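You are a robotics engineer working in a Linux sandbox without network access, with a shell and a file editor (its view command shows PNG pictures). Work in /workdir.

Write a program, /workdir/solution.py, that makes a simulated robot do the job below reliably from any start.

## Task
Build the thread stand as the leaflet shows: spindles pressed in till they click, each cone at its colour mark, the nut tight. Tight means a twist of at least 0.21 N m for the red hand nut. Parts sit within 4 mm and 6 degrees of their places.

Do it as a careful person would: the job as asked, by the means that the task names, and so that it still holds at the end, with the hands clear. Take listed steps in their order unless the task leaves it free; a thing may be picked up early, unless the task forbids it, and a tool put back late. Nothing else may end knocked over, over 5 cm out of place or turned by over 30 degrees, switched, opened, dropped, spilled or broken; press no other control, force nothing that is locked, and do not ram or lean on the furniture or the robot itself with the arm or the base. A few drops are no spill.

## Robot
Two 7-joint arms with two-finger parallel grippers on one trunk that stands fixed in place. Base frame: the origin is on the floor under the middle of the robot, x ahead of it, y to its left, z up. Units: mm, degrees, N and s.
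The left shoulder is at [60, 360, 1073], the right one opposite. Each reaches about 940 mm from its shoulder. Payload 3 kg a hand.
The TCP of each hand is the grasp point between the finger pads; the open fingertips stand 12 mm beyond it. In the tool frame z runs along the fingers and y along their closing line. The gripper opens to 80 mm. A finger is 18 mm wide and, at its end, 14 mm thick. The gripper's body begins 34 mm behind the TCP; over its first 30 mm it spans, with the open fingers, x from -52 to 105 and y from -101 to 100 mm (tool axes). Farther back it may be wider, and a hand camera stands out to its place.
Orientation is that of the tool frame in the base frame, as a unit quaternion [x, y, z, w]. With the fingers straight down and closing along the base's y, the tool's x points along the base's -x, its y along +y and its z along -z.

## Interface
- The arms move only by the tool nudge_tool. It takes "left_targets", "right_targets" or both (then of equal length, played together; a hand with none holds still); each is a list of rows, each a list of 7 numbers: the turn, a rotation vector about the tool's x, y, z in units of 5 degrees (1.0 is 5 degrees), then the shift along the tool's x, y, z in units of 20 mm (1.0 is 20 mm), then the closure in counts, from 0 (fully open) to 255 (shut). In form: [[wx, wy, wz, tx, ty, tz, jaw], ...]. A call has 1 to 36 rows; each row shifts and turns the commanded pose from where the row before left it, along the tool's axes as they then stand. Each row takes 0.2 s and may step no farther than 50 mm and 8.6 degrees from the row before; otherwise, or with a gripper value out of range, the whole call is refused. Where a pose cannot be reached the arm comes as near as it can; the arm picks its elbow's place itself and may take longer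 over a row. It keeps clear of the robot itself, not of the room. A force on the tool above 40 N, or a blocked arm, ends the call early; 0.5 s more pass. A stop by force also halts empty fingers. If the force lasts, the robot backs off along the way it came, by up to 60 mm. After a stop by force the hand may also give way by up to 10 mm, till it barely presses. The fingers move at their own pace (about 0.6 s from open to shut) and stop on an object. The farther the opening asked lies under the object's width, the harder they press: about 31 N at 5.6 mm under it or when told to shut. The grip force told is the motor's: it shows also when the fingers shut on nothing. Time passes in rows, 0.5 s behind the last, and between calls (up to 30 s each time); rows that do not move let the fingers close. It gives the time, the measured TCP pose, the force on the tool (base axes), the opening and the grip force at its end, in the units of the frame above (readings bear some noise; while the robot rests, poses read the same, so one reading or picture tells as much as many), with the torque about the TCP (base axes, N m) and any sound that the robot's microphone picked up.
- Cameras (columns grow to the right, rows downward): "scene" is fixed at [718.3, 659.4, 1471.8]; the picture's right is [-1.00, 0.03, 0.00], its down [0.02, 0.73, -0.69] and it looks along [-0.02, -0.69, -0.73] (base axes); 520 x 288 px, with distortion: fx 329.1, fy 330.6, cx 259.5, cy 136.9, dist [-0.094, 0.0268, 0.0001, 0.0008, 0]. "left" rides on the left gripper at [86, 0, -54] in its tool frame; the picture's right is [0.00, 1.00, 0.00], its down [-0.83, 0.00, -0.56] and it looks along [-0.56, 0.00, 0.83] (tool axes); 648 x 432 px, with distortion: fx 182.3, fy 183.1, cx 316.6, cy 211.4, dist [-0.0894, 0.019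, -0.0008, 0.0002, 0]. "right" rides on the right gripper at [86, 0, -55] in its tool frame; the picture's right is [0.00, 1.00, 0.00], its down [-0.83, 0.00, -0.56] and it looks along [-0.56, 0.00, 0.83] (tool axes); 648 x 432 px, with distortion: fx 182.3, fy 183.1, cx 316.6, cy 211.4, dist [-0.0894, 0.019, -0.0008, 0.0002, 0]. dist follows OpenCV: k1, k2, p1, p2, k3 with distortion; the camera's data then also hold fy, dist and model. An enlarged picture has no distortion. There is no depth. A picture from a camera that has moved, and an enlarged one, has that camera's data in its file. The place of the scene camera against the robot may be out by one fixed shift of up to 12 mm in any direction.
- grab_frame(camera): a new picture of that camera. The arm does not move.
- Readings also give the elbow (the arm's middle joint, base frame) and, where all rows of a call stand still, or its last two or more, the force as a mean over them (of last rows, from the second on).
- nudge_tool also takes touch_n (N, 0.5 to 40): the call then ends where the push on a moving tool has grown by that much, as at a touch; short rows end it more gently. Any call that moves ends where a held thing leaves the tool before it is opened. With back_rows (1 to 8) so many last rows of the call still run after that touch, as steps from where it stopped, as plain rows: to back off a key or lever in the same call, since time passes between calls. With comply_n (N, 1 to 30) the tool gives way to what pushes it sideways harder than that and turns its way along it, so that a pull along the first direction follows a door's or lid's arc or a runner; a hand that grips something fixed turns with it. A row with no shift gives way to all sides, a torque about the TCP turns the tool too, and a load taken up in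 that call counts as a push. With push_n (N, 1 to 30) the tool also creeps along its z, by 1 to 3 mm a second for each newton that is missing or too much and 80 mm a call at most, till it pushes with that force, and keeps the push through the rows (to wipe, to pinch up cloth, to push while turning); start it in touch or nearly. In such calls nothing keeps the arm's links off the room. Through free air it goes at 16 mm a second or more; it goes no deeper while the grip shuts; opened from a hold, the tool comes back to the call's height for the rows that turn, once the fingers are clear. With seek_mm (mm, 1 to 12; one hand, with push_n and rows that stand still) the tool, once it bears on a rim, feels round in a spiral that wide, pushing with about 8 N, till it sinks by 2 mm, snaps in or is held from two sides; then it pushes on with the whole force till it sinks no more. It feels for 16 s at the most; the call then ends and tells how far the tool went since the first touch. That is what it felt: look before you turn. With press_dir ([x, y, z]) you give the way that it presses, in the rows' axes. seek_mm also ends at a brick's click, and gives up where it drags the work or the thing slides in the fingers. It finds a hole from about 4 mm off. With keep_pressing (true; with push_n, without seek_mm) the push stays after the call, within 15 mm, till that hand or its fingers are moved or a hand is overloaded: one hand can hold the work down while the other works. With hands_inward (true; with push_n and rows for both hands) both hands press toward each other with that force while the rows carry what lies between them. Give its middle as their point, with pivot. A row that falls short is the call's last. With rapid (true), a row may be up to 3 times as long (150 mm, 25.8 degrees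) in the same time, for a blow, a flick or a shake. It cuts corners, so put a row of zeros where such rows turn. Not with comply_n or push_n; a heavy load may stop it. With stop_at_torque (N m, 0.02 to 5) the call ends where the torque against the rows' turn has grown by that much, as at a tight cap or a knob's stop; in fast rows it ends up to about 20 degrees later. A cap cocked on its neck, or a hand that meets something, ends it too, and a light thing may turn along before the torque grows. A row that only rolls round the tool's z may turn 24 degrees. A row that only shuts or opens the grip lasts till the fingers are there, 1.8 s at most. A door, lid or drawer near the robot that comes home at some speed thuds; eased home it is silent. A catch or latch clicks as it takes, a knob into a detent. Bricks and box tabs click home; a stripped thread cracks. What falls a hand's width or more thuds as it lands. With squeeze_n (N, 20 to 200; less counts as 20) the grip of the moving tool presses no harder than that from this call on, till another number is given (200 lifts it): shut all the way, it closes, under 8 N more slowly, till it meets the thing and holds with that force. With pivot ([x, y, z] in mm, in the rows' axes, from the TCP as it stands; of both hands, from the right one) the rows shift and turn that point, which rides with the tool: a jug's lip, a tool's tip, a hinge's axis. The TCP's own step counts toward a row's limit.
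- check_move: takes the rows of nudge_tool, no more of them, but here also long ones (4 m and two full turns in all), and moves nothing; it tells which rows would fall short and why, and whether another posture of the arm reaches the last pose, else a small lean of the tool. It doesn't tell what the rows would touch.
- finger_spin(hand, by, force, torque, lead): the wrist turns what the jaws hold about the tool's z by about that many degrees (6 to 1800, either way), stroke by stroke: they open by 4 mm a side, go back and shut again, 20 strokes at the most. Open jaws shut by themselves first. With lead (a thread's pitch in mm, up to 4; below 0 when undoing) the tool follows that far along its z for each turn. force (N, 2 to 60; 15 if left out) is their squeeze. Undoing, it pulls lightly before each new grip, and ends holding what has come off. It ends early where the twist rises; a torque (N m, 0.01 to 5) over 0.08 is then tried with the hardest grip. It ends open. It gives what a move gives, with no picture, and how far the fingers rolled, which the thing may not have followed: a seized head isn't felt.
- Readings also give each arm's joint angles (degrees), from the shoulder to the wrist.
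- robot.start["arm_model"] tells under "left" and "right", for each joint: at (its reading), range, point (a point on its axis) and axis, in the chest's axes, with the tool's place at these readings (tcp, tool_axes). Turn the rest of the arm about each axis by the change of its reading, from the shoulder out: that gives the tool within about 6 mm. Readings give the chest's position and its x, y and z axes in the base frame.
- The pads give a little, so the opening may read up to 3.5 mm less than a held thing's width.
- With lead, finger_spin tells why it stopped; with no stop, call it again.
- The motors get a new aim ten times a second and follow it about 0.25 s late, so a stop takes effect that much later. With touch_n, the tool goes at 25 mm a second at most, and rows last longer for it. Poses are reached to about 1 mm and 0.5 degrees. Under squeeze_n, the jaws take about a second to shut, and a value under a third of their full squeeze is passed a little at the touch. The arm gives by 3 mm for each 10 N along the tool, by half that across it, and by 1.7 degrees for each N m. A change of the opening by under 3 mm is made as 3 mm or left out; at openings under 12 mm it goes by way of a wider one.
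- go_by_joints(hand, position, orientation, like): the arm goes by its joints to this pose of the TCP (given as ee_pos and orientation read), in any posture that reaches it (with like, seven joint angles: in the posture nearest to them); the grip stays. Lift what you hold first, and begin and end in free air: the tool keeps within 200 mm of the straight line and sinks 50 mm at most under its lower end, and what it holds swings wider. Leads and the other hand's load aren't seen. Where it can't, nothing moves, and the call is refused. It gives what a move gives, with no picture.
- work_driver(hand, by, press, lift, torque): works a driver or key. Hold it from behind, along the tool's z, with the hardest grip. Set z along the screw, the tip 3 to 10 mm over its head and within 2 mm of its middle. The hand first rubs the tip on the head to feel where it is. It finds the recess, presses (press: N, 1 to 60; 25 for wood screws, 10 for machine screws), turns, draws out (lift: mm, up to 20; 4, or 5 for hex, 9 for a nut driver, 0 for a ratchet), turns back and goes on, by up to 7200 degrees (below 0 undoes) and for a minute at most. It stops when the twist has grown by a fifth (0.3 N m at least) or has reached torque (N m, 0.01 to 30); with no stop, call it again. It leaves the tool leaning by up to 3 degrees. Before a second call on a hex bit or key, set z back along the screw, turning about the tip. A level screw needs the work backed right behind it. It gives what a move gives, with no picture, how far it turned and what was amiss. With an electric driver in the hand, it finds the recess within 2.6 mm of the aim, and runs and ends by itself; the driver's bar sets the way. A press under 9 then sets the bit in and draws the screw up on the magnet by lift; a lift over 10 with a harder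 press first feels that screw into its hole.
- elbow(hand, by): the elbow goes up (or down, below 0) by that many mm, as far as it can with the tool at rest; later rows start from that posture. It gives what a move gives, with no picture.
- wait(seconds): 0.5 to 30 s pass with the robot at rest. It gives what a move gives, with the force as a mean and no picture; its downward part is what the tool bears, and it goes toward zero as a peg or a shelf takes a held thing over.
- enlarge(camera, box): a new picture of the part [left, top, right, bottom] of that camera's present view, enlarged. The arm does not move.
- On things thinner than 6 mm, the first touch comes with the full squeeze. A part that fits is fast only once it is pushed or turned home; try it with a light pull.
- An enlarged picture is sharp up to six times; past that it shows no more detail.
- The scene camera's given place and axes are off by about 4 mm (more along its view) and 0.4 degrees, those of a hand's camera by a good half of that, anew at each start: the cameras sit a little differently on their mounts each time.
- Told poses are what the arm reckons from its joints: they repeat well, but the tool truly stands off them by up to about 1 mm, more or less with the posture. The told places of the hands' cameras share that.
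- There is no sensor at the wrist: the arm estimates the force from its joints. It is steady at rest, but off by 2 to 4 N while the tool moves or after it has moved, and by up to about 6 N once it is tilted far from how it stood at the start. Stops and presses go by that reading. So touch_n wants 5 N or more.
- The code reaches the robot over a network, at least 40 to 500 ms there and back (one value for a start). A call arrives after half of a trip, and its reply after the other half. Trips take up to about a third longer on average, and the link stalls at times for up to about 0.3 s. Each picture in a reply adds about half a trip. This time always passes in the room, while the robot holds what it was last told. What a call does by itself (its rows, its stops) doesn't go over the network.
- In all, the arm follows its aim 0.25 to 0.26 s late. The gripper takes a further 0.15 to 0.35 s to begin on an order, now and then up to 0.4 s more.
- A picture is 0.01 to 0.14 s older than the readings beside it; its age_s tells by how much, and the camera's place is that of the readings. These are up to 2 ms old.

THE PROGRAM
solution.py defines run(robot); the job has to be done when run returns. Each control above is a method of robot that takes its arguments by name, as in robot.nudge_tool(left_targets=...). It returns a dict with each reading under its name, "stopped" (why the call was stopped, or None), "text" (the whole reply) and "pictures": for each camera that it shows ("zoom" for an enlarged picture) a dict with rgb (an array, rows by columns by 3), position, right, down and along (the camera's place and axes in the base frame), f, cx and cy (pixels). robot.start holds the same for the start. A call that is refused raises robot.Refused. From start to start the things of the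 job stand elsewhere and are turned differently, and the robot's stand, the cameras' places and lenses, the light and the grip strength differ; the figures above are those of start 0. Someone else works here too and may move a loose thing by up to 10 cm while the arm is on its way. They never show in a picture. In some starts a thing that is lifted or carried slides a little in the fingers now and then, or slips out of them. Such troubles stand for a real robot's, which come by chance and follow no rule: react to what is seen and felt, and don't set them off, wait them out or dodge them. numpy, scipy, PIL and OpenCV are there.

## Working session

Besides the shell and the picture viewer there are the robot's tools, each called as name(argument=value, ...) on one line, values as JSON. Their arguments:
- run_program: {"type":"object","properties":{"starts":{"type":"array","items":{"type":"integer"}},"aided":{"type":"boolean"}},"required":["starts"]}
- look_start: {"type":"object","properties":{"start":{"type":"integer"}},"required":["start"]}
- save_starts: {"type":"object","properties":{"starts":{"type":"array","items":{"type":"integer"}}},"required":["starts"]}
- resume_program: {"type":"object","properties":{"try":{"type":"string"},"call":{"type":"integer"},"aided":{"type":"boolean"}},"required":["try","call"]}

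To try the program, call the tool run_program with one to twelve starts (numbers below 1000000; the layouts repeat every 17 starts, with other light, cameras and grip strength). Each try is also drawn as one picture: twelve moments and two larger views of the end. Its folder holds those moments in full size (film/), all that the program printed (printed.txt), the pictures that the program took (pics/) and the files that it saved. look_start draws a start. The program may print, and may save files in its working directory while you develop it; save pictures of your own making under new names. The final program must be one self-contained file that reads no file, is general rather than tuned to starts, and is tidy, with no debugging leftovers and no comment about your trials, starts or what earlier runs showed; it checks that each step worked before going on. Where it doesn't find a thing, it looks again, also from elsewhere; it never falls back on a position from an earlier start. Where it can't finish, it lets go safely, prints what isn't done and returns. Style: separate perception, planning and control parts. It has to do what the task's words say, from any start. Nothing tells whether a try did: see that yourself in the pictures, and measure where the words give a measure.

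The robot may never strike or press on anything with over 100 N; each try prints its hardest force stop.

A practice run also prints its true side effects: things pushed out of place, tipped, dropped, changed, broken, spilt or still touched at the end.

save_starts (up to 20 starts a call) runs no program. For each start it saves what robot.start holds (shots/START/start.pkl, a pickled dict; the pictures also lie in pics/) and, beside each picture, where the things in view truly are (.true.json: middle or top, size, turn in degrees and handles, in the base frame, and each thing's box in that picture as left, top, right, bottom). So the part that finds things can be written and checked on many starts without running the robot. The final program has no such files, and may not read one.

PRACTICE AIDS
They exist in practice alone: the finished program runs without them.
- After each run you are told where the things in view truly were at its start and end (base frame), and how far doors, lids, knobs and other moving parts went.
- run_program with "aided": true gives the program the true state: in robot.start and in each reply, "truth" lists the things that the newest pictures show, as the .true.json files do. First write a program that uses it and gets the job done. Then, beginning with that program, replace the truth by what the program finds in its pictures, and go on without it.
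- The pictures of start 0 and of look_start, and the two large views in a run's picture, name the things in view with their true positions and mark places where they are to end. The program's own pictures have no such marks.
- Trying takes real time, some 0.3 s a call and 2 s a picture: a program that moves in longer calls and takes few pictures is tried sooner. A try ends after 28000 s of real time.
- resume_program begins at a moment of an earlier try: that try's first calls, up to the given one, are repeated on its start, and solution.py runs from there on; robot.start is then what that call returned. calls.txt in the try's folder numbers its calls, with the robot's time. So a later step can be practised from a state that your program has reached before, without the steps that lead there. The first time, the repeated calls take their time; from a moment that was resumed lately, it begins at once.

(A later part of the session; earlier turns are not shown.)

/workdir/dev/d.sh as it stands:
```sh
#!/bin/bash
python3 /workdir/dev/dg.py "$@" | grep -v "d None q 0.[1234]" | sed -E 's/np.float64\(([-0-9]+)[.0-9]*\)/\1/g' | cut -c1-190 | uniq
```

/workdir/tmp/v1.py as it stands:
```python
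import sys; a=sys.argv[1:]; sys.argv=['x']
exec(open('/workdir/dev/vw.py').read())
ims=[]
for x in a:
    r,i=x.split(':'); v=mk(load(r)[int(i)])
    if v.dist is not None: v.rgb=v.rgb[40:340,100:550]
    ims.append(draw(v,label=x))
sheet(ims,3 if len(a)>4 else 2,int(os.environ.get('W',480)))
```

```bash
cd /workdir; dev/d.sh 028_start1 028_start2 | grep -v "^ .*RECOVER" | cut -c1-170 | head -120
```

```text
## 028_start1 END 581 1494.7 real 1143 cpu 339
  spindle,52 NOTE sabotage [774.4 45.7 945.3 29. 24.9] 0.0
  spindle,52 !! Trying again: dropped.
  spindle,52 !! Trying again: the spindle is no longer where it was.
  spindle,52 NOTE standing 22 spindle [730.2 73. 740.] -19 q 0.74
  spindle,52 NOTE fallen 25 fallen spindle [768.9 35.5 756.] 12 q 0.66 True []
  spindle,52 NOTE fallen 28 fallen spindle [769.1 35.5 756.] 12 q 0.65 True []
  spindle,52 NOTE take fallen spindle Grip(side='right', lean=15, behind=22, above=16.0) [747.5 31. 772. 11.8 15.] -> fallen spindle [654.4 -135.6 756. 45. 15.] 42
  spindle,52 NOTE fallen 30 fallen spindle [670.2 -120. 740.] 44 q 0.65 True []
  spindle,52 NOTE take fallen spindle Grip(side='right', lean=66, behind=0, above=72.0) [685.9 -104.6 756. 44.5 -24.] -> spindle [798.2 58.9 835. -11. 66.] 24
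  spindle,-52 NOTE sabotage [769.4 -172. 892. 19.9 49.9] 0.0
  spindle,-52 !! Trying again: dropped.
  spindle,-52 NOTE standing 39 spindle [769.1 -155.5 740.] -20 q 0.67
  spindle,-52 NOTE fallen 42 fallen spindle [773.2 -140.3 756.] 86 q 0.71 True []
  spindle,-52 NOTE fallen 44 fallen spindle [773.9 -139.9 756.] 84 q 0.71 True []
  spindle,-52 NOTE take fallen spindle Grip(side='left', lean=45, behind=40, above=16.0) [777.8 -100.1 772. 302.5 45.] -> fallen spindle [560. 440. 756. 270. 45.] 59
  spindle,-52 !! Trying again: the fingers did not close on the fallen spindle.
  spindle,-52 NOTE standing 45 spindle [759.6 -4.8 756.] 46 q 0.74
  spindle,-52 NOTE fallen 48 fallen spindle [750. 34.2 756.] -90 q 0.46 False []
  spindle,-52 NOTE standing 49 spindle [752.6 -191. 740.] -19 q 0.68
  spindle,-52 NOTE fallen 52 fallen spindle [759.1 -139.9 756.] 84 q 0.72 True []
  spindle,-52 NOTE fallen 54 fallen spindle [759.1 -139.4 756.] 84 q 0.72 True []
  spindle,-52 NOTE take fallen spindle Grip(side='left', lean=45, behind=40, above=16.0) [763.4 -99.7 772. 301.8 45.] -> fallen spindle [560. 440. 756. 270. 45.] 59
  spindle,-52 NOTE fallen 56 fallen spindle [562.5 397.9 740.] -91 q 0.69 True []
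  spindle,-52 NOTE take fallen spindle Grip(side='left', lean=15, behind=0, above=16.0) [562.5 397.9 756. 89.2 15.] -> fallen spindle [570. 220. 756. 90. 15.] 42
  spindle,-52 !! Trying again: the fingers did not close on the fallen spindle.
  spindle,-52 NOTE fallen 59 fallen spindle [750. 34.8 756.] -90 q 0.47 False []
  spindle,-52 NOTE standing 60 spindle [867. -239.9 740.] -26 q 0.69
  spindle,-52 NOTE sabotage [849.1 -255.5 961. 43.7 50.2] 0.0
  spindle,-52 !! Trying again: dropped.
  spindle,-52 NOTE standing 66 spindle [879.9 -195.4 740.] -49 q 0.69
  spindle,-52 NOTE fallen 69 fallen spindle [750. 33.9 756.] -90 q 0.44 False [([934, -284, 745], -155, 90)]
  spindle,-52 NOTE standing 69 spindle [885.3 -181.3 740.] 54 q 0.68
  spindle,-52 !! Trying again: the hand fell short of its place.
  spindle,-52 NOTE fallen 73 fallen spindle [750. 34.2 756.] -90 q 0.46 False [([935, -283, 745], -155, 90)]
  spindle,-52 NOTE standing 74 spindle [872. -239.7 740.] 40 q 0.70
  spindle,-52 NOTE fallen 77 fallen spindle [935.3 -282.4 740.] -64 q 0.78 True [([935, -283, 745], -155, 90)]
  spindle,-52 NOTE fallen 79 fallen spindle [935.1 -282.7 740.] -64 q 0.79 True [([935, -283, 745], -155, 90)]
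  spindle,-52 !! Trying again: the spindle is no longer where it was.
  spindle,-52 NOTE standing 83 spindle [602.3 278.2 740.] -10 q 0.69
  spindle,-52 NOTE fallen 86 fallen spindle [750. 35.4 756.] -90 q 0.46 False [([935, -283, 745], -155, 90)]
  spindle,-52 NOTE fallen 93 fallen spindle [555.4 339.8 740.] 88 q 0.66 True [([935, -283, 745], -155, 90)]
  spindle,-52 NOTE fallen 95 fallen spindle [935.2 -282.5 740.] -65 q 0.79 True [([935, -283, 745], -155, 90)]
  spindle,-52 NOTE posture left [8.1, 4.5, 4.3, 116.9, -9.9, 34.4, -160.5] [0. 0.2 0.4 0.2 0.1]
  spindle,-52 NOTE fallen 97 fallen spindle [555.1 339.5 740.] 88 q 0.69 True [([935, -283, 745], -155, 90)]
  spindle,-52 NOTE take fallen spindle Grip(side='left', lean=66, behind=0, above=72.0) [556.1 361.5 756. 87.5 -24.] -> spindle [796.4 -45.1 835. 14. 66.] 24
  spindle,-52 NOTE fallen 100 fallen spindle [935.4 -282.7 740.] -64 q 0.79 True [([935, -283, 745], -155, 90)]
  spindle,-124 NOTE fallen 105 fallen spindle [935.3 -282.7 740.] -65 q 0.79 True [([935, -283, 745], -155, 90)]
  spindle,-124 !! Trying again: no spindle is to be had.
  spindle,-124 NOTE fallen 109 fallen spindle [935.2 -282.7 740.] -64 q 0.79 True [([935, -283, 745], -155, 90)]
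  spindle,-124 !! Trying again: no spindle is to be had.
  spindle,-124 NOTE fallen 113 fallen spindle [935.2 -282.6 740.] -64 q 0.79 True [([935, -283, 745], -155, 90)]
  spindle,-124 !! Trying again: no spindle is to be had.
  spindle,-124 NOTE fallen 117 fallen spindle [935.4 -282.7 740.] -65 q 0.78 True [([935, -283, 745], -155, 90)]
  spindle,-124 !! LOST no spindle is to be had
  mast, !! Trying again: the mast is no longer where it was.
  mast, NOTE standing 124 mast [834.4 -334.2 765.] 0 q 0.66
  mast, !! Trying again: no mast is to be had.
  mast, NOTE standing 133 mast [834.2 -332.4 765.] 1 q 0.68
  mast, !! Trying again: no mast is to be had.
  mast, NOTE standing 142 mast [834.4 -332.6 765.] 1 q 0.67
  mast, !! Trying again: no mast is to be had.
  mast, NOTE standing 151 mast [834. -332.6 765.] -4 q 0.69
  mast, !! LOST no mast is to be had
## 028_start2 END 596 1299.3 real 973 cpu 222
  spindle,124 NOTE sabotage [802.9 -172.9 965.9 13.8 34.9] 0.0
  spindle,124 !! Trying again: dropped.
  spindle,124 NOTE fallen 15 fallen spindle [736. 31.6 756.] -84 q 0.43 False []
  spindle,124 NOTE standing 15 spindle [750.2 -117. 756.] 32 q 0.72
  spindle,124 see 16 spindle [750.2 -117. 756.] d None q 0.52 []
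  spindle,124 NOTE fallen 18 fallen spindle [772.4 -182.9 740.] -22 q 0.73 True []
  spindle,124 NOTE fallen 20 fallen spindle [772.8 -182.9 740.] -22 q 0.71 True []
  spindle,124 NOTE take fallen spindle Grip(side='right', lean=30, behind=-22, above=16.0) [793.1 -191.3 756. -22.5 30.] -> fallen spindle [725.6 -415.6 756. -45. 30.] 42
  spindle,124 NOTE fallen 22 fallen spindle [709.3 -400.3 740.] -45 q 0.73 True []
  spindle,124 NOTE take fallen spindle Grip(side='right', lean=66, behind=0, above=72.0) [724.8 -416. 756. -45.2 -24.] -> spindle [799.7 -111.8 835. -33.5 66.] 24
  spindle,124 NOTE sabotage [790. -64.8 965.9 -31. 40.] 0.0
  spindle,124 !! Trying again: dropped.
  spindle,124 NOTE standing 28 spindle [809.9 -128.2 756.] -10 q 0.74
  spindle,124 NOTE fallen 31 fallen spindle [736. 31.8 756.] -84 q 0.44 False []
  spindle,124 NOTE fallen 33 fallen spindle [508.2 -224.4 740.] -90 q 0.53 True []
  spindle,124 !! Trying again: the fallen part is no longer where it was.
  spindle,124 NOTE fallen 37 fallen spindle [736. 32.8 756.] -84 q 0.44 False []
  spindle,124 NOTE fallen 40 fallen spindle [736. 19. 756.] -84 q 0.43 False []
  spindle,124 NOTE sabotage [794.7 -91.3 965.9 20.8 35.] 0.0
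  spindle,124 !! Trying again: dropped.
  spindle,124 NOTE fallen 55 fallen spindle [736. 31.1 756.] -84 q 0.44 False []
  spindle,124 NOTE standing 55 spindle [811.6 -118.4 756.] 9 q 0.77
  spindle,124 NOTE fallen 58 fallen spindle [812.4 -175.5 750.] -76 q 0.64 True []
  spindle,124 NOTE standing 60 spindle [811.3 -109. 756.] 18 q 0.66
  spindle,124 NOTE fallen 63 fallen spindle [736. 20.1 756.] -84 q 0.43 False []
  spindle,124 NOTE fallen 72 fallen spindle [812.3 -175.3 749.4] -76 q 0.63 True []
  spindle,124 NOTE take fallen spindle Grip(side='right', lean=0, behind=-0, above=16.0) [812.3 -175.3 766. -76.2 0.] -> fallen spindle [710. -400. 756. -90. 0.] 42
  spindle,124 260 r [710. -400.1 766.8 -90. -0.3] e [0.1 0.2 -0.2 0.3 -0.] g 7.9 q44,13 ['heard: thud']
  spindle,124 !! Trying again: the fallen spindle slipped out of the fingers.
  spindle,124 NOTE standing 73 spindle [782.8 -161.6 740.] -8 q 0.64
  spindle,124 NOTE fallen 76 fallen spindle [712.1 -398.2 740.] -91 q 0.69 True []
  spindle,124 NOTE standing 77 spindle [787.4 42.2 756.] -20 q 0.75
  spindle,124 NOTE fallen 80 fallen spindle [806.6 -64.7 756.] -90 q 0.58 True []
  spindle,124 NOTE fallen 82 fallen spindle [711.9 -398. 740.] -91 q 0.69 True []
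  spindle,124 NOTE take fallen spindle Grip(side='right', lean=66, behind=0, above=72.0) [711.5 -420. 756. -91. -24.] -> spindle [799.7 -111.8 835. -33.5 66.] 24
  spindle,124 NOTE fallen 85 fallen spindle [803. -61.3 765.] 74 q 0.70 True []
  spindle,124 NOTE take fallen spindle Grip(side='left', lean=45, behind=-22, above=16.0) [796.9 -82.4 785.4 292. 45.] -> fallen spindle [660. 378. 756. 270. 45.] 59
  spindle,124 359 l grip 0.0 0.0 [801.6 -80.3 794.3 292.2 45.4] ['stopped in row 1 : the held thing left the tool
  spindle,124 !! Trying again: the fingers did not close on the fallen spindle.
  spindle,124 NOTE standing 86 spindle [791.4 -21.8 756.] -36 q 0.76
  spindle,124 NOTE fallen 89 fallen spindle [809.1 -59.2 765.] 84 q 0.71 True []
  spindle,124 NOTE fallen 92 fallen spindle [809.7 -59.4 765.] 85 q 0.72 True []
  spindle,124 NOTE take fallen spindle Grip(side='right', lean=30, behind=0, above=16.0) [809.7 -59.4 781. -43.2 30.] -> fallen spindle [710. -400. 756. -135. 30.] 71
  spindle,124 !! Trying again: the fingers did not close on the fallen spindle.
  spindle,124 NOTE standing 93 spindle [790.3 47.3 756.] -45 q 0.69
  spindle,124 NOTE fallen 96 fallen spindle [814.5 -59.9 756.] -82 q 0.68 True []
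  spindle,124 NOTE fallen 99 fallen spindle [812.2 -58.5 756.] -82 q 0.67 True []
  spindle,124 NOTE take fallen spindle Grip(side='right', lean=30, behind=22, above=16.0) [809.1 -36.7 772. -29.8 30.] -> fallen spindle [710. -378. 756. -90. 30.] 71
  spindle,124 !! Trying again: the fallen spindle slipped out of the fingers.
  spindle,124 NOTE standing 100 spindle [846.7 -76.1 740.] 5 q 0.73
  spindle,124 NOTE fallen 103 fallen spindle [836.1 -49.5 756.] -60 q 0.70 True []
  spindle,124 NOTE fallen 106 fallen spindle [836. -49.2 756.] -60 q 0.69 True []
  spindle,124 NOTE take fallen spindle Grip(side='right', lean=30, behind=22, above=16.0) [824.9 -30.2 772. -21.8 30.] -> fallen spindle [694.4 -384.4 756. -45. 30.] 59
  spindle,124 NOTE fallen 108 fallen spindle [708.6 -399.1 740.] -45 q 0.74 True []
  spindle,124 NOTE take fallen spindle Grip(side='right', lean=66, behind=0, above=72.0) [724.2 -414.7 756. -45. -24.] -> spindle [791.5 -40.3 835. -23.5 66.] 24
```

```bash
cd /workdir && dev/d.sh 028_start2 | tail -n +48 | grep -v "RECOVER\|False" | cut -c1-150; dev/d.sh 028_start3 028_start5 028_start8 028_start10 | grep -v "RECOVER\|False\|NOTE standing . *spindle" | sed -E 's/Grip\(side=.(.)[a-z]*., lean=/\1/; s/behind=|above=|NOTE |fallen |Trying again: //g' | awk '{k=$1 $2 $3 substr($4,1,4); if(k!=p) print; p=k}' | cut -c1-130
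```

```text
  spindle,124 NOTE fallen 99 fallen spindle [812.2 -58.5 756.] -82 q 0.67 True []
  spindle,124 NOTE take fallen spindle Grip(side='right', lean=30, behind=22, above=16.0) [809.1 -36.7 772. -29.8 30.] -> fallen spindle [710. -378. 7
  spindle,124 !! Trying again: the fallen spindle slipped out of the fingers.
  spindle,124 NOTE standing 100 spindle [846.7 -76.1 740.] 5 q 0.73
  spindle,124 NOTE fallen 103 fallen spindle [836.1 -49.5 756.] -60 q 0.70 True []
  spindle,124 NOTE fallen 106 fallen spindle [836. -49.2 756.] -60 q 0.69 True []
  spindle,124 NOTE take fallen spindle Grip(side='right', lean=30, behind=22, above=16.0) [824.9 -30.2 772. -21.8 30.] -> fallen spindle [694.4 -384.4
  spindle,124 NOTE fallen 108 fallen spindle [708.6 -399.1 740.] -45 q 0.74 True []
  spindle,124 NOTE take fallen spindle Grip(side='right', lean=66, behind=0, above=72.0) [724.2 -414.7 756. -45. -24.] -> spindle [791.5 -40.3 835. -2
  spindle,-52 see 122 spindle [-0.1 -0. -76.4] d [0.9 -0.1 -17.1] yaw -5.0 q 0.63 []
  mast, held off [  0.5  -0.2 -38.7] tilt 0
  mast, !! Trying again: the hand was stopped on its way.
  mast, NOTE put back
  mast, NOTE sabotage [725.3 -41.8 993.6 3.6 41.] 0.0
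  mast, !! Trying again: dropped.
## 028_start3 END 371 973.5 real 784 cpu 219
  spindle,124 sabotage [800.1 -139.1 954.2 -7.5 39.9] 0.0
  spindle,124 !! dropped.
  spindle,124 standing 11 spindle [751.1 -64. 740.] -29 q 0.65
  spindle,124 standing 15 spindle [735. 8.4 740.] 9 q 0.65
  spindle,124 19 spindle [730. -115.7 740.] 85 q 0.75 True []
  spindle,124 21 spindle [730. -115.5 740.] 85 q 0.75 True []
  spindle,124 sabotage [777.1 14.9 904. 29.5 40.] 0.0
  spindle,124 !! dropped.
  spindle,124 standing 24 spindle [756.9 61.9 740.] -48 q 0.65
  spindle,124 27 spindle [746. 25.9 740.] -81 q 0.70 True []
  spindle,124 30 spindle [730.1 -115.5 740.] 85 q 0.75 True []
  spindle,124 32 spindle [745.8 25.9 740.] -81 q 0.70 True []
  spindle,124 take spindle l0, -40, 16.0) [739.5 65.5 756. 99. 0.] -> spindle [560. 280. 756. 90. 0.] 28
  spindle,124 34 spindle [730.2 -115.4 740.] 85 q 0.76 True []
  spindle,124 36 spindle [561.1 240.5 740.] -90 q 0.67 True []
  spindle,124 take spindle r66, 0, 72.0) [561.1 218.5 756. -90. -24.] -> spindle [818.6 -127.2 835. -30.5 66.] 24
  spindle,124 39 spindle [730. -115.4 740.] 85 q 0.73 True []
  spindle,124 sabotage [817.3 57.4 965.9 -19.6 49.9] 0.0
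  spindle,124 !! dropped.
  spindle,124 46 spindle [694.6 28.6 740.] -62 q 0.77 True []
  spindle,124 48 spindle [730. -115.3 740.] 86 q 0.75 True []
  spindle,124 50 spindle [695.2 28.1 740.] -62 q 0.72 True []
  spindle,124 take spindle l0, -40, 16.0) [676.8 63.5 756. 117.5 0.] -> spindle [571.7 368.3 756. 135. 0.] 42
  spindle,124 52 spindle [730. -115.5 740.] 85 q 0.75 True []
  spindle,124 54 spindle [599.5 339.8 740.] -44 q 0.60 True []
  spindle,124 take spindle l66, 0, 72.0) [615.2 324.4 756. -44.5 -24.] -> spindle [835.4 47.9 835. 19.5 66.] 24
  spindle,124 57 spindle [730. -115.4 740.] 85 q 0.75 True []
  spindle,52 64 spindle [729.9 -115.4 740.] 85 q 0.75 True []
  spindle,-52 71 spindle [729.9 -115.4 740.] 86 q 0.74 True []
  spindle,-124 78 spindle [730.2 -115.3 740.] 86 q 0.75 True []
  spindle,-124 !! no spindle is to be had.
  spindle,-124 82 spindle [730.1 -115.4 740.] 85 q 0.75 True []
  spindle,-124 !! no spindle is to be had.
  spindle,-124 86 spindle [729.8 -115.5 740.] 85 q 0.75 True []
  spindle,-124 !! no spindle is to be had.
  spindle,-124 90 spindle [729.9 -115.5 740.] 85 q 0.75 True []
  spindle,-124 !! LOST no spindle is to be had
  mast, sabotage [753.8 -246.6 992.7 -1.4 40.] 0.0
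  mast, !! dropped.
## 028_start5 END 697 1671.5 real 1283 cpu 386
  spindle,124 sabotage [845.1 -399.9 964.5 4.9 49.8] 0.0
  spindle,124 !! dropped.
  spindle,124 sabotage [795. -159.3 959. 18.1 49.6] 0.0
  spindle,124 !! dropped.
  spindle,124 35 spindle [733.5 -164.3 740.] -34 q 0.71 True []
  spindle,124 standing 42 spindle [846.3 -443.6 765.] -14 q 0.68
  spindle,124 49 spindle [733.6 -164.1 740.] -34 q 0.70 True []
  spindle,124 take spindle r30, -40, 16.0) [766.6 -186.8 756. -34.5 30.] -> spindle [728.3 -428.3 756. -45. 30.] 42
  spindle,124 51 spindle [700.8 -399.5 740.] -45 q 0.74 True []
  spindle,124 take spindle r66, 0, 72.0) [716.4 -415.1 756. -45. -24.] -> spindle [789. -98. 835. -28.8 66.] 24
  spindle,124 sabotage [757.1 156.4 928. -13.8 30.] 0.0
  spindle,124 !! dropped.
  spindle,124 standing 57 spindle [708.5 189.9 740.] -39 q 0.65
  spindle,124 60 spindle [657.8 175.5 740.] 39 q 0.65 True []
  spindle,124 posture right [12.5, 4.4, -0.1, 116.8, -9.1, 34.5, -161.2] [-0.4 0.2 0.5 0. -0.]
  spindle,124 75 spindle [657.6 175.4 740.] 39 q 0.66 True []
  spindle,124 take spindle l45, -0, 16.0) [657.6 175.4 756. 39. 45.] -> spindle [600. 390. 756. 45. 45.] 42
  spindle,124 77 spindle [599.3 390.3 740.] 46 q 0.60 True []
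  spindle,124 take spindle l66, 0, 72.0) [614.7 406.1 756. 45.8 -24.] -> spindle [783.6 149.9 835. 41.2 66.] 24
  spindle,52 see 84 spindle [1.1 -0. -75.3] d [-1. -0. -12.8] yaw -10.0 q 0.79 []
  spindle,52 see 87 spindle foot [0.3 -0.1 -88.] d [-6.7 0.3 0.] yaw 0.0 q 0.58 []
  spindle,-52 held off [-2.6 -0.2  0.1] tilt 2
  spindle,-52 see 95 spindle foot [0.7 -0.1 -76.1] d [-5.1 0.6 0.] yaw 0.0 q 0.55 []
  spindle,-52 held off [-2.3  0.5  0.3] tilt 3
  spindle,-124 !! no spindle is to be had.
  spindle,-124 standing 101 spindle [833.6 -393.8 740.] -4 q 0.67
  spindle,-124 104 spindle [856.6 -443.1 765.] 84 q 0.48 True []
  spindle,-124 106 spindle [855.8 -450.1 765.] 84 q 0.74 True []
  spindle,-124 take spindle r30, 0, 16.0) [855.8 -450.1 781. -57.5 30.] -> spindle [700. -400. 756. -135. 30.] 59
  spindle,-124 108 spindle [704.8 -398.2 740.] 45 q 0.68 True []
  spindle,-124 take spindle r66, 0, 72.0) [720.2 -382.6 756. 45.2 -24.] -> spindle [789. -98. 835. -8.8 66.] 24
  spindle,-124 !! the spindle slipped out of the fingers.
  spindle,-124 111 spindle [707.1 -398.5 740.] 48 q 0.70 True []
  spindle,-124 114 spindle [707.1 -398.5 740.] 48 q 0.68 True []
  spindle,-124 take spindle r66, 0, 72.0) [721.9 -382.2 756. 48. -24.] -> spindle [789. -98. 835. -8.8 66.] 24
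  mast, sabotage [777.4 -157.4 993.8 3.9 40.1] 0.0
  mast, !! dropped.
  mast, 125 mast [734.8 -85.7 756.] 116 q 0.61 True [([738, -94, 764], -7, 90)]
  mast, 127 mast [747.3 -112.4 756.] -64 q 0.67 True [([738, -94, 764], -7, 90)]
  mast, take mast r66, 0, 135.0) [759.8 -138. 772. -64. -24.] -> mast [640. 170. 875. 0. 66.] 32
  mast, 556 r [632.9 170. 981.7 0. 66.] e [0.7 -1. -0.8 0.3 -1.] g 31.5 q36,6 ['heard: thud, thud, thud', 'stops so far: 1, the ha
  mast, !! the mast is not where it was put.
  mast, !! no mast is to be had.
  mast, !! LOST no mast is to be had
## 028_start8 END 562 1428.2 real 1097 cpu 351
  spindle,124 sabotage [784.5 -276.3 953.2 8.2 40.] 0.0
  spindle,124 !! dropped.
  spindle,124 standing 15 spindle [776.4 -160. 740.] -46 q 0.72
  spindle,124 18 spindle [772.1 -256.7 740.] -79 q 0.67 True []
  spindle,124 20 spindle [771.6 -257. 740.] -79 q 0.68 True []
  spindle,124 take spindle r30, 40, 16.0) [764. -217.8 756. -79. 30.] -> spindle [560. -360. 756. -90. 30.] 28
  spindle,124 22 spindle [560. -400.1 740.] -90 q 0.72 True []
  spindle,124 posture right [13.6, 4.5, -1.4, 116.8, -8.6, 34.6, -161.5] [0.1 -0.2 0. -0.1 -0.]
  spindle,124 take spindle r66, 0, 72.0) [559.9 -422.1 756. -90.2 -24.] -> spindle [841. -111.1 835. -24.8 66.] 24
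  spindle,124 sabotage [774.9 117.4 930.6 35.2 49.9] 0.0
  spindle,124 !! dropped.
  spindle,124 30 spindle [753.7 176.4 751.5] -86 q 0.66 True []
  spindle,124 32 spindle [753.6 176.6 752.2] -86 q 0.64 True []
  spindle,124 take spindle l30, 0, 16.0) [753.6 176.6 768.2 94.5 30.] -> spindle [560. 210. 756. 90. 30.] 42
  spindle,124 34 spindle [561.6 211.2 740.] -90 q 0.66 True []
  spindle,124 take spindle r66, 0, 72.0) [561.8 189.3 756. -89.5 -24.] -> spindle [841. -111.1 835. -24.8 66.] 24
  spindle,124 sabotage [828.3 -64.8 951.3 -4.8 50.1] 0.0
  spindle,124 !! dropped.
  spindle,124 standing 42 spindle [849.2 -123.7 756.] -31 q 0.80
  spindle,124 see 43 spindle [849.2 -123.7 756.] d None q 0.51 []
  spindle,-124 !! no spindle is to be had.
  spindle,-124 standing 77 spindle [662.9 232.3 740.] -9 q 0.65
  spindle,-124 !! no spindle is to be had.
  spindle,-124 !! LOST no spindle is to be had
  mast, sabotage [797.4 7.1 992.7 10.2 39.9] 0.0
  mast, !! dropped.
  mast, standing 104 mast [797.8 -28.4 756.] 9 q 0.65
  mast, see 105 mast [797.8 -28.4 756.] d None q 0.58 [([798, -29], [756, 969], -82, 0)]
  mast, !! no mast is to be had.
  mast, !! LOST no mast is to be had
## 028_start10 END 411 905.2 real 726 cpu 181
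  spindle,124 sabotage [811.5 -370.6 891.6 1.6 40.] 0.0
  spindle,124 !! dropped.
  spindle,124 standing 15 spindle [792.1 -314.5 740.] -34 q 0.67
  spindle,124 22 spindle [841. -393.3 765.] -3 q 0.64 True []
  spindle,124 !! the part is no longer where it was.
  spindle,124 !! the spindle is no longer where it was.
  spindle,124 35 spindle [841. -393.4 765.] -3 q 0.64 True []
  spindle,124 37 spindle [841. -393.5 765.] -3 q 0.63 True []
  spindle,124 take spindle r30, 22, 16.0) [819. -392.3 781. -3. 30.] -> spindle [658. -400. 756. 0. 30.] 42
  spindle,124 39 spindle [680. -398.7 740.] 0 q 0.61 True []
  spindle,124 take spindle r66, 0, 72.0) [702. -398.8 756. -0.2 -24.] -> spindle [780.1 70.4 835. -10. 66.] 24
  spindle,124 sabotage [766.9 109.5 966.1 -17.4 24.9] 0.0
  spindle,124 !! dropped.
  spindle,124 sabotage [758. 127. 975. 35. 39.9] 0.0
  spindle,124 !! dropped.
  spindle,124 standing 66 spindle [760.7 113.3 756.] -25 q 0.81
  spindle,52 !! the place for the spindle is not where it was.
  spindle,52 put back
  spindle,52 see 95 spindle [780.1 70.4 763.] d [4.2 0.8 0.] yaw 0.0 q 0.75 []
  mast, sabotage [750.7 -73.4 993.1 -0.5 40.] 0.0
  mast, !! dropped.
```

```bash
cd /workdir && for r in 2 3 10; do grep "  see" runs/028_start$r/log.txt | tail -1 | cut -c1-120; done; grep -h "  see.* mast" runs/025*/log.txt | awk '{for(i=1;i<=NF;i++) if($i=="q") printf "%s ",$(i+1)}'; echo; grep -n "standing 66" -A12 runs/028_start10/log.txt | cut -c1-170;  grep -n "was stopped on" -B8 -A3 runs/028_start2/log.txt | cut -c1-220
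```

```text
  see 137 mast [785.6  11.4 756. ] d [1.6 1.6 0. ] yaw 6.6 q 0.46 []
  see 95 mast [830.5  -3.8 756. ] d [1.3 1.9 0. ] yaw -6.7 q 0.46 []
  see 111 mast [780.1  18.4 756. ] d [-0.4 -0.3  0. ] yaw -2.0 q 0.48 []
0.63 0.56 0.76 0.61 0.58 0.52 0.60 0.54 0.67 0.61 0.54 0.51 0.66 0.58 0.72 0.61 0.54 0.50 0.61 0.55 0.76 0.60 0.57 0.55 0.63 0.46 0.68 0.42 0.29 0.33 0.39 0.34 0.60 0.60 0.38 0.64 0.40 0.62 0.54 0.70 0.60 0.61 0.47 0.60 0.60 0.72 0.60 0.56 0.55 
243:NOTE standing 66 spindle [760.7 113.3 756. ] -25 q 0.81
244-    227 l [724.  126.2 896.  -19.4  35. ] e [ 0.4  0.6 -0.2  0.1 -0.1] F [0.2 0.2 1.5] T -0.21 g 79.8 q32,0  
245-  see 67 spindle [760.7 113.3 756. ] d [ 0.2 -2.2  0. ] yaw -25.0 q 0.72 []
246-    229 l [692.8  60.9 905.  -25.3  35. ] e [ 0.1  0.3 -0.1 -0.2  0. ] F [ 0.1 -1.3  0.8] T -0.02 g 79.8 q30,1  
247-    230 l grip 80.0 79.8 [693.1  61.3 904.9 -25.5  35. ] F [ 0.1 -1.4  0.8] T -0.02 
248-  survey 68 s3 p4 h4 c4 m1 b1 n1
249-NOTE fallen 69 fallen spindle [732.   44.3 756. ] -90 q 0.38 False []
250-    233 l [683.2 147.3 905.  -18.9  35. ] e [ 0.3 -0.1  0.4  0.1 -0.2] F [ 0.7 -1.6  1.9] T 0.01 g 79.8 q25,0  
251-    234 l grip 80.0 79.8 [683.5 147.3 905.3 -18.7  34.7] F [ 0.7 -1.5  1.9] T 0.02 
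252-  survey 70 s3 p4 h4 c4 m1 b1 n1
253-NOTE fallen 71 fallen spindle [732.   48.8 756. ] -90 q 0.39 False []
254-    237 l [ 690.  230. 1010.    0.   25.] e [-0.3  0.   0.3 -0.2  0.1] F [ 0.3 -0.9  0.9] T -0.14 g 79.8 q11,-6  
255-    238 l grip 80.0 79.8 [ 689.7  230.  1010.2   -0.2   25.1] F [ 0.3 -0.9  0.9] T -0.14 
625-    577 r [763.8   8.9 993.4   6.5  40.2] e [-0.5  0.2  0.2 -0.1  0.1] F [0.4 1.7 0.5] T -0.2 g 10.6 q37,18  ['stops so far: 1, the hardest at 40 N']
626-  see 132 mast [   0.    -0.  -167.4] d None  q 0.44 []
627-  held square mast true centre in hand frame [  0.7  -0.2 -99.6] model [  0.2  -0.  -60.9] tilt 0
628-  see 133 mast foot [   0.    -0.  -167.4] d [3.6 0.9 0. ] yaw 0.0 q 0.51 []
629-  held square mast true centre in hand frame [  0.7  -0.2 -99.6] model [  0.2  -0.  -60.9] tilt 0
630-  see 134 socket [785.6  11.4 740. ] d [0.6 1.1 0. ] yaw 6.5 q 0.61 [([778.0, 12.0], [740.0, 784.0], -83.0, 0)]
631-    581 r [785.6  11.6 993.6   6.5  39.3] e [ 0.2  0.1  0.3 -0.   0.2] F [-0.4  2.6  0.5] T -0.33 g 10.6 q41,19  ['stops so far: 1, the hardest at 40 N']
632-    582 r [785.6  11.6 956.4   6.5  39.3] e [ 1.5  2.1 32.6  0.3  2.1] F [1.  1.6 4.7] T 0.07 g 10.6 q41,17  ['stops so far: 2, the hardest at 43 N', 'stopped in row 6 (right hand): the force on the tool passed its l
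633:!! Trying again: the hand was stopped on its way.
634-NOTE put back
635-    584 r grip 0.0 0.0 [ 874.3 -238.5  972.2   -9.    39.7] F [0.5 2.1 2.4] T -0.09 ['stops so far: 2, the hardest at 43 N']
636-NOTE sabotage [725.3 -41.8 993.6   3.6  41. ] 0.0
```

```bash
cd /workdir && n=$(grep "  see" runs/028_start2/log.txt | tail -1 | awk '{print $2}'); W=430 python3 tmp/v1.py 028_start2:$n 028_start8:105 028_start8:104 028_start8:43 028_start8:42 028_start3:21
```

```text
(no output)
```

View /workdir/tmp/m.png

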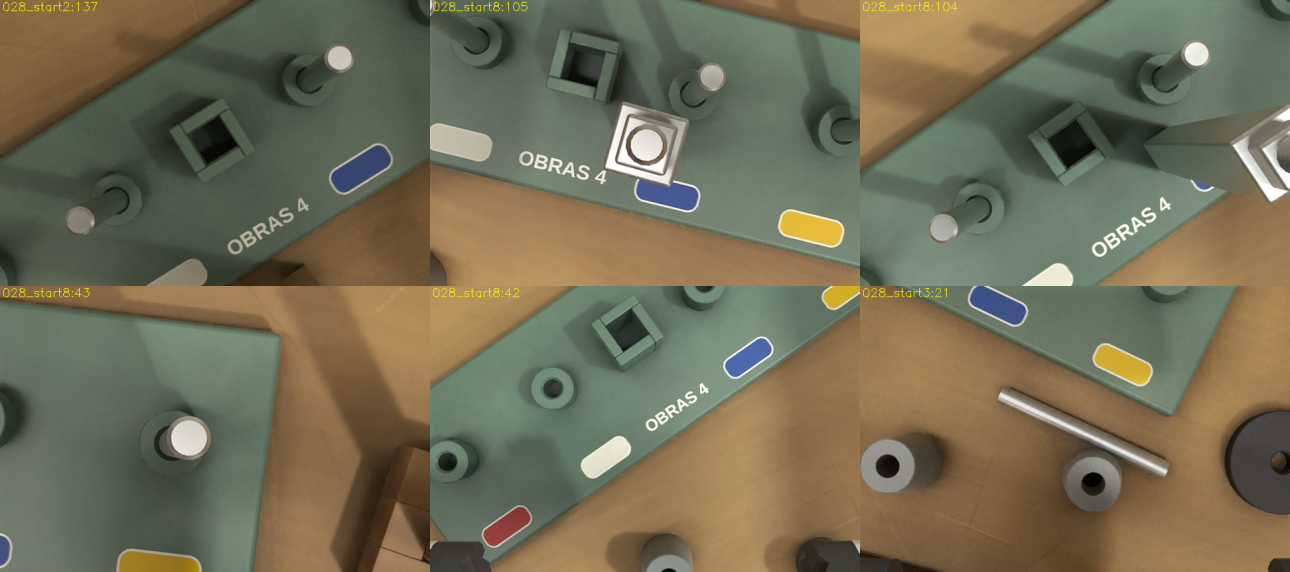

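```bash
cd /workdir && grep -n "passed its l\|fell short" -B5 -A3 runs/028_start1/log.txt | cut -c1-200 | head -40; echo; grep -n "fallen 56 " -A14 runs/028_start1/log.txt | cut -c1-170; echo; grep -n "NOTE take fallen mast" -A16 runs/028_start5/log.txt | cut -c1-150; echo; grep -n "sabotage \[828" -B12 runs/028_start8/log.txt | cut -c1-170
```

```text
195-    175 l grip 58.7533234278467 59.1 [ 699.9  480.4 1049.8   19.7   20.2] F [-0.9 -0.4 -2.1] T -0.01 
196-    178 l [ 777.8 -100.1  782.8  302.5   45. ] e [-1.8  1.  -1.5 -0.1 -0.1] F [ 2.8 -0.8 -2.6] T -0.11 g 59.1 q70,0  
197-    179 l [ 777.8 -100.1  782.8  302.5   45. ] e [-0.3  0.1 -0.5 -0.2 -0. ] F [ 2.  -0.3 -1.5] T -0.01 g 59.1 q70,0  
198-    180 l [ 777.8 -100.1  766.   302.5   45. ] e [ 0.1 -0.2  5.1 -0.1  0.2] F [-1.   0.5  5. ] T -0.04 g 59.1 q72,0 touch 
199-    181 l [ 777.8 -100.1  771.9  302.5   45. ] e [ 0.1  0.  -0.3 -0.2  0.1] F [ 0.6 -1.1 -2. ] T 0.17 g 59.1 q72,0  
200:    182 l grip 0.0 0.0 [779.6 -99.6 780.7 302.1  45.6] F [ 2.  -1.  -1.6] T -0.07 ['stops so far: 1, the hardest at 40 N', 'stopped in row 1 (left hand): the force on the tool passed its limit at 
201-    183 l grip 58.7533234278467 59.1 [779.7 -99.1 779.3 302.2  45.6] F [ 0.4 -0.6 -2.5] T -0.06 ['stops so far: 1, the hardest at 40 N']
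202-    184 l [ 777.8 -100.1  809.3  302.5   45. ] e [ 2.2  1.   8.1 -0.5  0.6] F [ 1.2 -0.6 -2.1] T -0.04 g 59.1 q65,0  ['stops so far: 1, the hardest at 40 N']
203-!! Trying again: the fingers did not close on the fallen spindle.
--
310-NOTE standing 69 spindle [ 885.3 -181.3  740. ] 54 q 0.68
311-    284 l [ 700.  480. 1050.   20.   20.] e [-0.7  0.2  0.3  0.1  0.1] F [ 0.8 -0.9 -1.6] T 0.1 g 79.9 q10,13  ['stops so far: 1, the hardest at 40 N']
312-    285 r [ 847.3 -189.5  947.    12.2   35. ] e [-0.7  0.1 -0.6 -0.1 -0.2] F [0.6 0.  0.5] T -0.19 g 79.9 q45,27  ['stops so far: 1, the hardest at 40 N']
313-  see 70 spindle [ 885.3 -181.3  740. ] d None  q 0.32 []
314-    287 r [ 903.2 -298.7  924.7    4.2   35. ] e [ 2.1 -0.1 22.4 -0.2  1.5] F [ 3.6 -1.6 29. ] T -0.43 g 79.9 q53,27  ['stops so far: 1, the hardest at 40 N']
315:!! Trying again: the hand fell short of its place.
316-    288 r [ 700. -480. 1050.  -20.   20.] e [  1.2  -0.3 -16.7   0.4  -1.5] F [0.2 0.2 0. ] T -0.04 g 79.9 q14,32  ['stops so far: 1, the hardest at 40 N']
317:!! Trying again: the hand fell short of its place.
318-    289 r [ 700. -480. 1050.  -20.   20.] e [-0.5  0.7  0.3 -0.   0.4] F [ 0.7  0.4 -0.3] T -0.28 g 79.9 q11,32  ['stops so far: 1, the hardest at 40 N']
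319-    290 l [ 690.  230. 1010.    0.   25.] e [ 0.2  0.2  0.1 -0.1  0.1] F [ 0.9 -1.3 -1.1] T 0.1 g 79.9 q12,20  ['stops so far: 1, the hardest at 40 N']
320-    291 l grip 80.0 79.9 [ 690.2  230.3 1010.2   -0.1   25.1] F [ 1.1 -1.4 -1. ] T 0.11 ['stops so far: 1, the hardest at 40 N']

252:NOTE fallen 56 fallen spindle [562.5 397.9 740. ] -91 q 0.69 True []
253-NOTE take fallen spindle Grip(side='left', lean=np.float64(15.0), behind=0.0, above=16.0) [562.5 397.9 756.   89.2  15. ] -> fallen spindle [570. 220. 756.  90.  15.]
254-    234 l grip 42.0 41.6 [539.8 389.5 905.3  29.7  45. ] F [-0.9 -1.7 -2.2] T 0.2 ['stops so far: 1, the hardest at 40 N']
255-    235 l [562.5 397.9 756.   89.2  15. ] e [-0.5  0.  -0.2 -0.2 -0.1] F [ 0.3 -0.4 -2.4] T 0.08 g 41.6 q29,-3  ['stops so far: 1, the hardest at 40 N']
256-    236 l [562.5 397.9 756.   89.2  15. ] e [-0.6  0.  -0.2 -0.2 -0.1] F [ 0.3 -0.3 -2.4] T 0.08 g 41.6 q29,-3  ['stops so far: 1, the hardest at 40 N']
257-    237 l [562.5 397.9 750.   89.2  15. ] e [ 0.2 -0.5  4.1 -0.2 -0.1] F [ 1.4  0.8 -2.1] T 0.02 g 41.6 q30,-3 touch ['stops so far: 1, the hardest at 40 N', "stopped
258-    238 l [562.5 397.9 750.   89.2  15. ] e [ 0.5 -0.5  4.  -0.2 -0.1] F [1.4 1.6 0.6] T 0.22 g 41.6 q30,-3 touch ['stops so far: 1, the hardest at 40 N', "stopped in
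259-    239 l [562.5 397.9 754.8  89.2  15. ] e [ 0.5 -0.6  0.4 -0.2 -0.1] F [-0.3  0.1 -3.1] T 0.09 g 41.6 q30,-3  ['stops so far: 1, the hardest at 40 N']
260-    240 l grip 0.0 0.0 [563.  397.2 755.   89.1  14.9] F [-0.3  0.  -3.1] T 0.09 ['stops so far: 1, the hardest at 40 N']
261-    241 l grip 42.0 42.1 [563.  397.3 755.   89.1  14.9] F [-0.2 -0.1 -3.1] T 0.09 ['stops so far: 1, the hardest at 40 N']
262-    242 l [562.5 397.9 785.   89.2  15. ] e [ 0.6 -0.6 -0.1 -0.2 -0.1] F [ 0.8 -1.4 -4.2] T 0.06 g 42.1 q25,-1  ['stops so far: 1, the hardest at 40 N']
263-!! Trying again: the fingers did not close on the fallen spindle.
264-    243 l [ 690.  230. 1010.    0.   25.] e [ 0.7  0.5 -0.1 -0.2  0.1] F [-0.5  0.4 -2.1] T 0.04 g 42.1 q12,20  ['stops so far: 1, the hardest at 40 N']
265-    244 l grip 80.0 79.9 [ 690.7  230.6 1009.9   -0.2   25.1] F [-0.5  0.5 -2. ] T 0.03 ['stops so far: 1, the hardest at 40 N']
266-  survey 57 s1 p4 h4 c4 m1 b1 n1

577:NOTE take fallen mast Grip(side='right', lean=66.0, behind=0, above=135.0) [ 759.8 -138.   772.   -64.   -24. ] -> mast [640. 170. 875.   0.  66.]
578-    538 r grip 32 32.3 [ 698.3 -100.4  939.8   22.3   35.2] F [0.2 0.3 0.9] T 0.31 ['stops so far: 1, the hardest at 40 N']
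579-    539 r [ 759.8 -138.   866.3  -64.   -24. ] e [0.5 0.7 0.5 0.1 0. ] F [-0.9 -1.2 -0.1] T 0.03 g 32.3 q54,25  ['stops so far: 1, the hardest at 
580-    540 r [ 759.8 -138.   866.3  -64.   -24. ] e [0.4 0.7 0.7 0.1 0. ] F [-1.  -1.2 -0.1] T 0.02 g 32.3 q54,25  ['stops so far: 1, the hardest at 
581-    541 r [ 759.8 -138.   866.3  -64.   -24. ] e [ 0.2 -0.5 -0.3  0.1  0. ] F [-0.5 -1.3  0.3] T 0.04 g 32.3 q54,25  ['stops so far: 1, the hardes
582-    542 r [ 759.8 -138.   766.   -64.   -24. ] e [0.9 2.  5.1 0.1 0.1] F [-0.2 -1.4 -0.2] T 0.17 g 32.3 q64,23 touch ['stops so far: 1, the hardes
583-    543 r [ 759.8 -138.   766.   -64.   -24. ] e [1.3 2.2 5.1 0.1 0.1] F [-0.1 -1.9  0.4] T 0.23 g 32.3 q64,23 touch ['stops so far: 1, the hardes
584-    544 r [ 759.8 -138.   771.9  -64.   -24. ] e [ 1.3  2.3 -0.8  0.1  0. ] F [-0.2 -1.8  0.2] T 0.22 g 32.3 q64,23  ['stops so far: 1, the hardes
585-    545 r grip 0.0 15.6 [ 761.1 -135.7  771.2  -63.9  -23.9] F [-0.1 -1.8  0.2] T 0.27 ['stops so far: 1, the hardest at 40 N']
586-    546 r [ 759.8 -138.   781.2  -64.   -24. ] e [ 0.8  0.7 -0.2  0.1  0.1] F [ 0.2 -3.4 -0.4] T -0.13 g 15.6 q62,23  ['stops so far: 1, the harde
587-    548 r [632.9 170.  915.5   0.   66. ] e [-0.5  0.4 -0.3 -0.   0. ] F [-1.6 -0.4  0.7] T 0.16 g 15.6 q42,5  ['stops so far: 1, the hardest at 4
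588-    549 r [632.9 170.  915.2   0.   66. ] e [-0.6  0.4  0.2 -0.1  0. ] F [-1.6 -0.4  0.7] T 0.18 g 15.6 q42,5  ['stops so far: 1, the hardest at 4
589-    550 r [632.9 170.  878.5   0.   66. ] e [ 1.6  1.5 11.8 -0.2  0.9] F [-1.5 -1.1 19.1] T 0.42 g 15.6 q46,4  ['stops so far: 1, the hardest at 4
590-    551 r [632.9 170.  878.5   0.   66. ] e [-0.5  0.9  1.5  0.2  0.6] F [-1.4  0.4 18.6] T 0.29 g 15.6 q46,4  ['stops so far: 1, the hardest at 4
591-    552 r [632.9 170.  878.5   0.   66. ] e [-0.2  0.5  1.2  0.3  0.3] F [-1.8  0.1 19.1] T 0.22 g 15.6 q46,4  ['stops so far: 1, the hardest at 4
592-    553 r [632.9 170.  870.5   0.   66. ] e [-1.2 -0.4  6.2  0.3 -0.4] F [-1.7 -0.3  1.4] T 0.29 g 15.6 q46,4 touch ['stops so far: 1, the hardest
593-    554 r [632.9 170.  870.5   0.   66. ] e [-1.3 -1.5  6.2  0.3 -1. ] F [-1.1  0.3  0.2] T 0.32 g 15.6 q46,4 touch ['stops so far: 1, the hardest

169-    159 r [ 804.  -122.9  911.7   17.7   35. ] e [ 0.  -0.2 -0.7 -0.   0.1] F [0.2 1.4 2.8] T -0.02 g 23.8 q45,26  ['stops so far: 1, the hardest at 40 N']
170-  see 35 spindle [ 841.  -111.1  763. ] d [0.6 0.  0. ] yaw 10.2 q 0.76 []
171-PICK spindle [ 841.  -111.1  763. ] Grip(side='right', lean=50, behind=0, above=76) [ 841.  -111.1  839.   -14.8   50. ] -> [796.9 133.  839.   35.2  50. ]
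172-    161 r grip 24 23.8 [ 804.  -123.   911.2   17.7   35.1] F [0.2 1.5 2.7] T -0.02 ['stops so far: 1, the hardest at 40 N']
173-    162 r [ 841.  -111.1  891.7  -14.8   50. ] e [ 0.2  0.3  0.2 -0.  -0. ] F [-0.4 -0.9  0.2] T 0.21 g 23.8 q50,-4  ['stops so far: 1, the hardest at 40 N']
174-  survey 36 s4 p4 h4 c4 m1 b1 n1
175-  see 37 spindle [ 841.  -111.1  763. ] d [0.6 0.2 0. ] yaw 10.2 q 0.75 []
176-    165 r [ 841.6 -110.8  891.7  -14.8   50. ] e [ 0.4  0.2  0.   0.1 -0. ] F [-0.7 -0.9  0.3] T 0.22 g 23.8 q50,-4  ['stops so far: 1, the hardest at 40 N']
177-    166 r [ 841.6 -110.8  839.   -14.8   50. ] e [-0.3  0.1 -0.6  0.1 -0. ] F [ 0.  -0.2  1.9] T 0.15 g 23.8 q56,-7 touch ['stops so far: 1, the hardest at 40 N']
178-    167 r grip 0.0 9.1 [ 841.3 -111.2  838.5  -14.6   50. ] F [-0.6 -0.6  1.4] T 0.17 ['stops so far: 1, the hardest at 40 N']
179-    168 r [ 841.6 -110.8  883.5  -14.8   50. ] e [ 0.1  0.5  0.2 -0.   0.1] F [ 0.2 -0.4  0.2] T 0.07 g 9.1 q51,-5  ['stops so far: 1, the hardest at 40 N']
180-    170 r grip 0.0 0.0 [774.2 117.2 888.8  35.5  49.9] F [ 0.7 -0.2  1.1] T 0.17 ['stops so far: 1, the hardest at 40 N']
181:NOTE sabotage [828.3 -64.8 951.3  -4.8  50.1] 0.0
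```

```bash
cd /workdir && W=640 python3 tmp/v1.py 028_start5:125 028_start5:127 028_start1:56 028_start1:57
```

```text
(no output)
```

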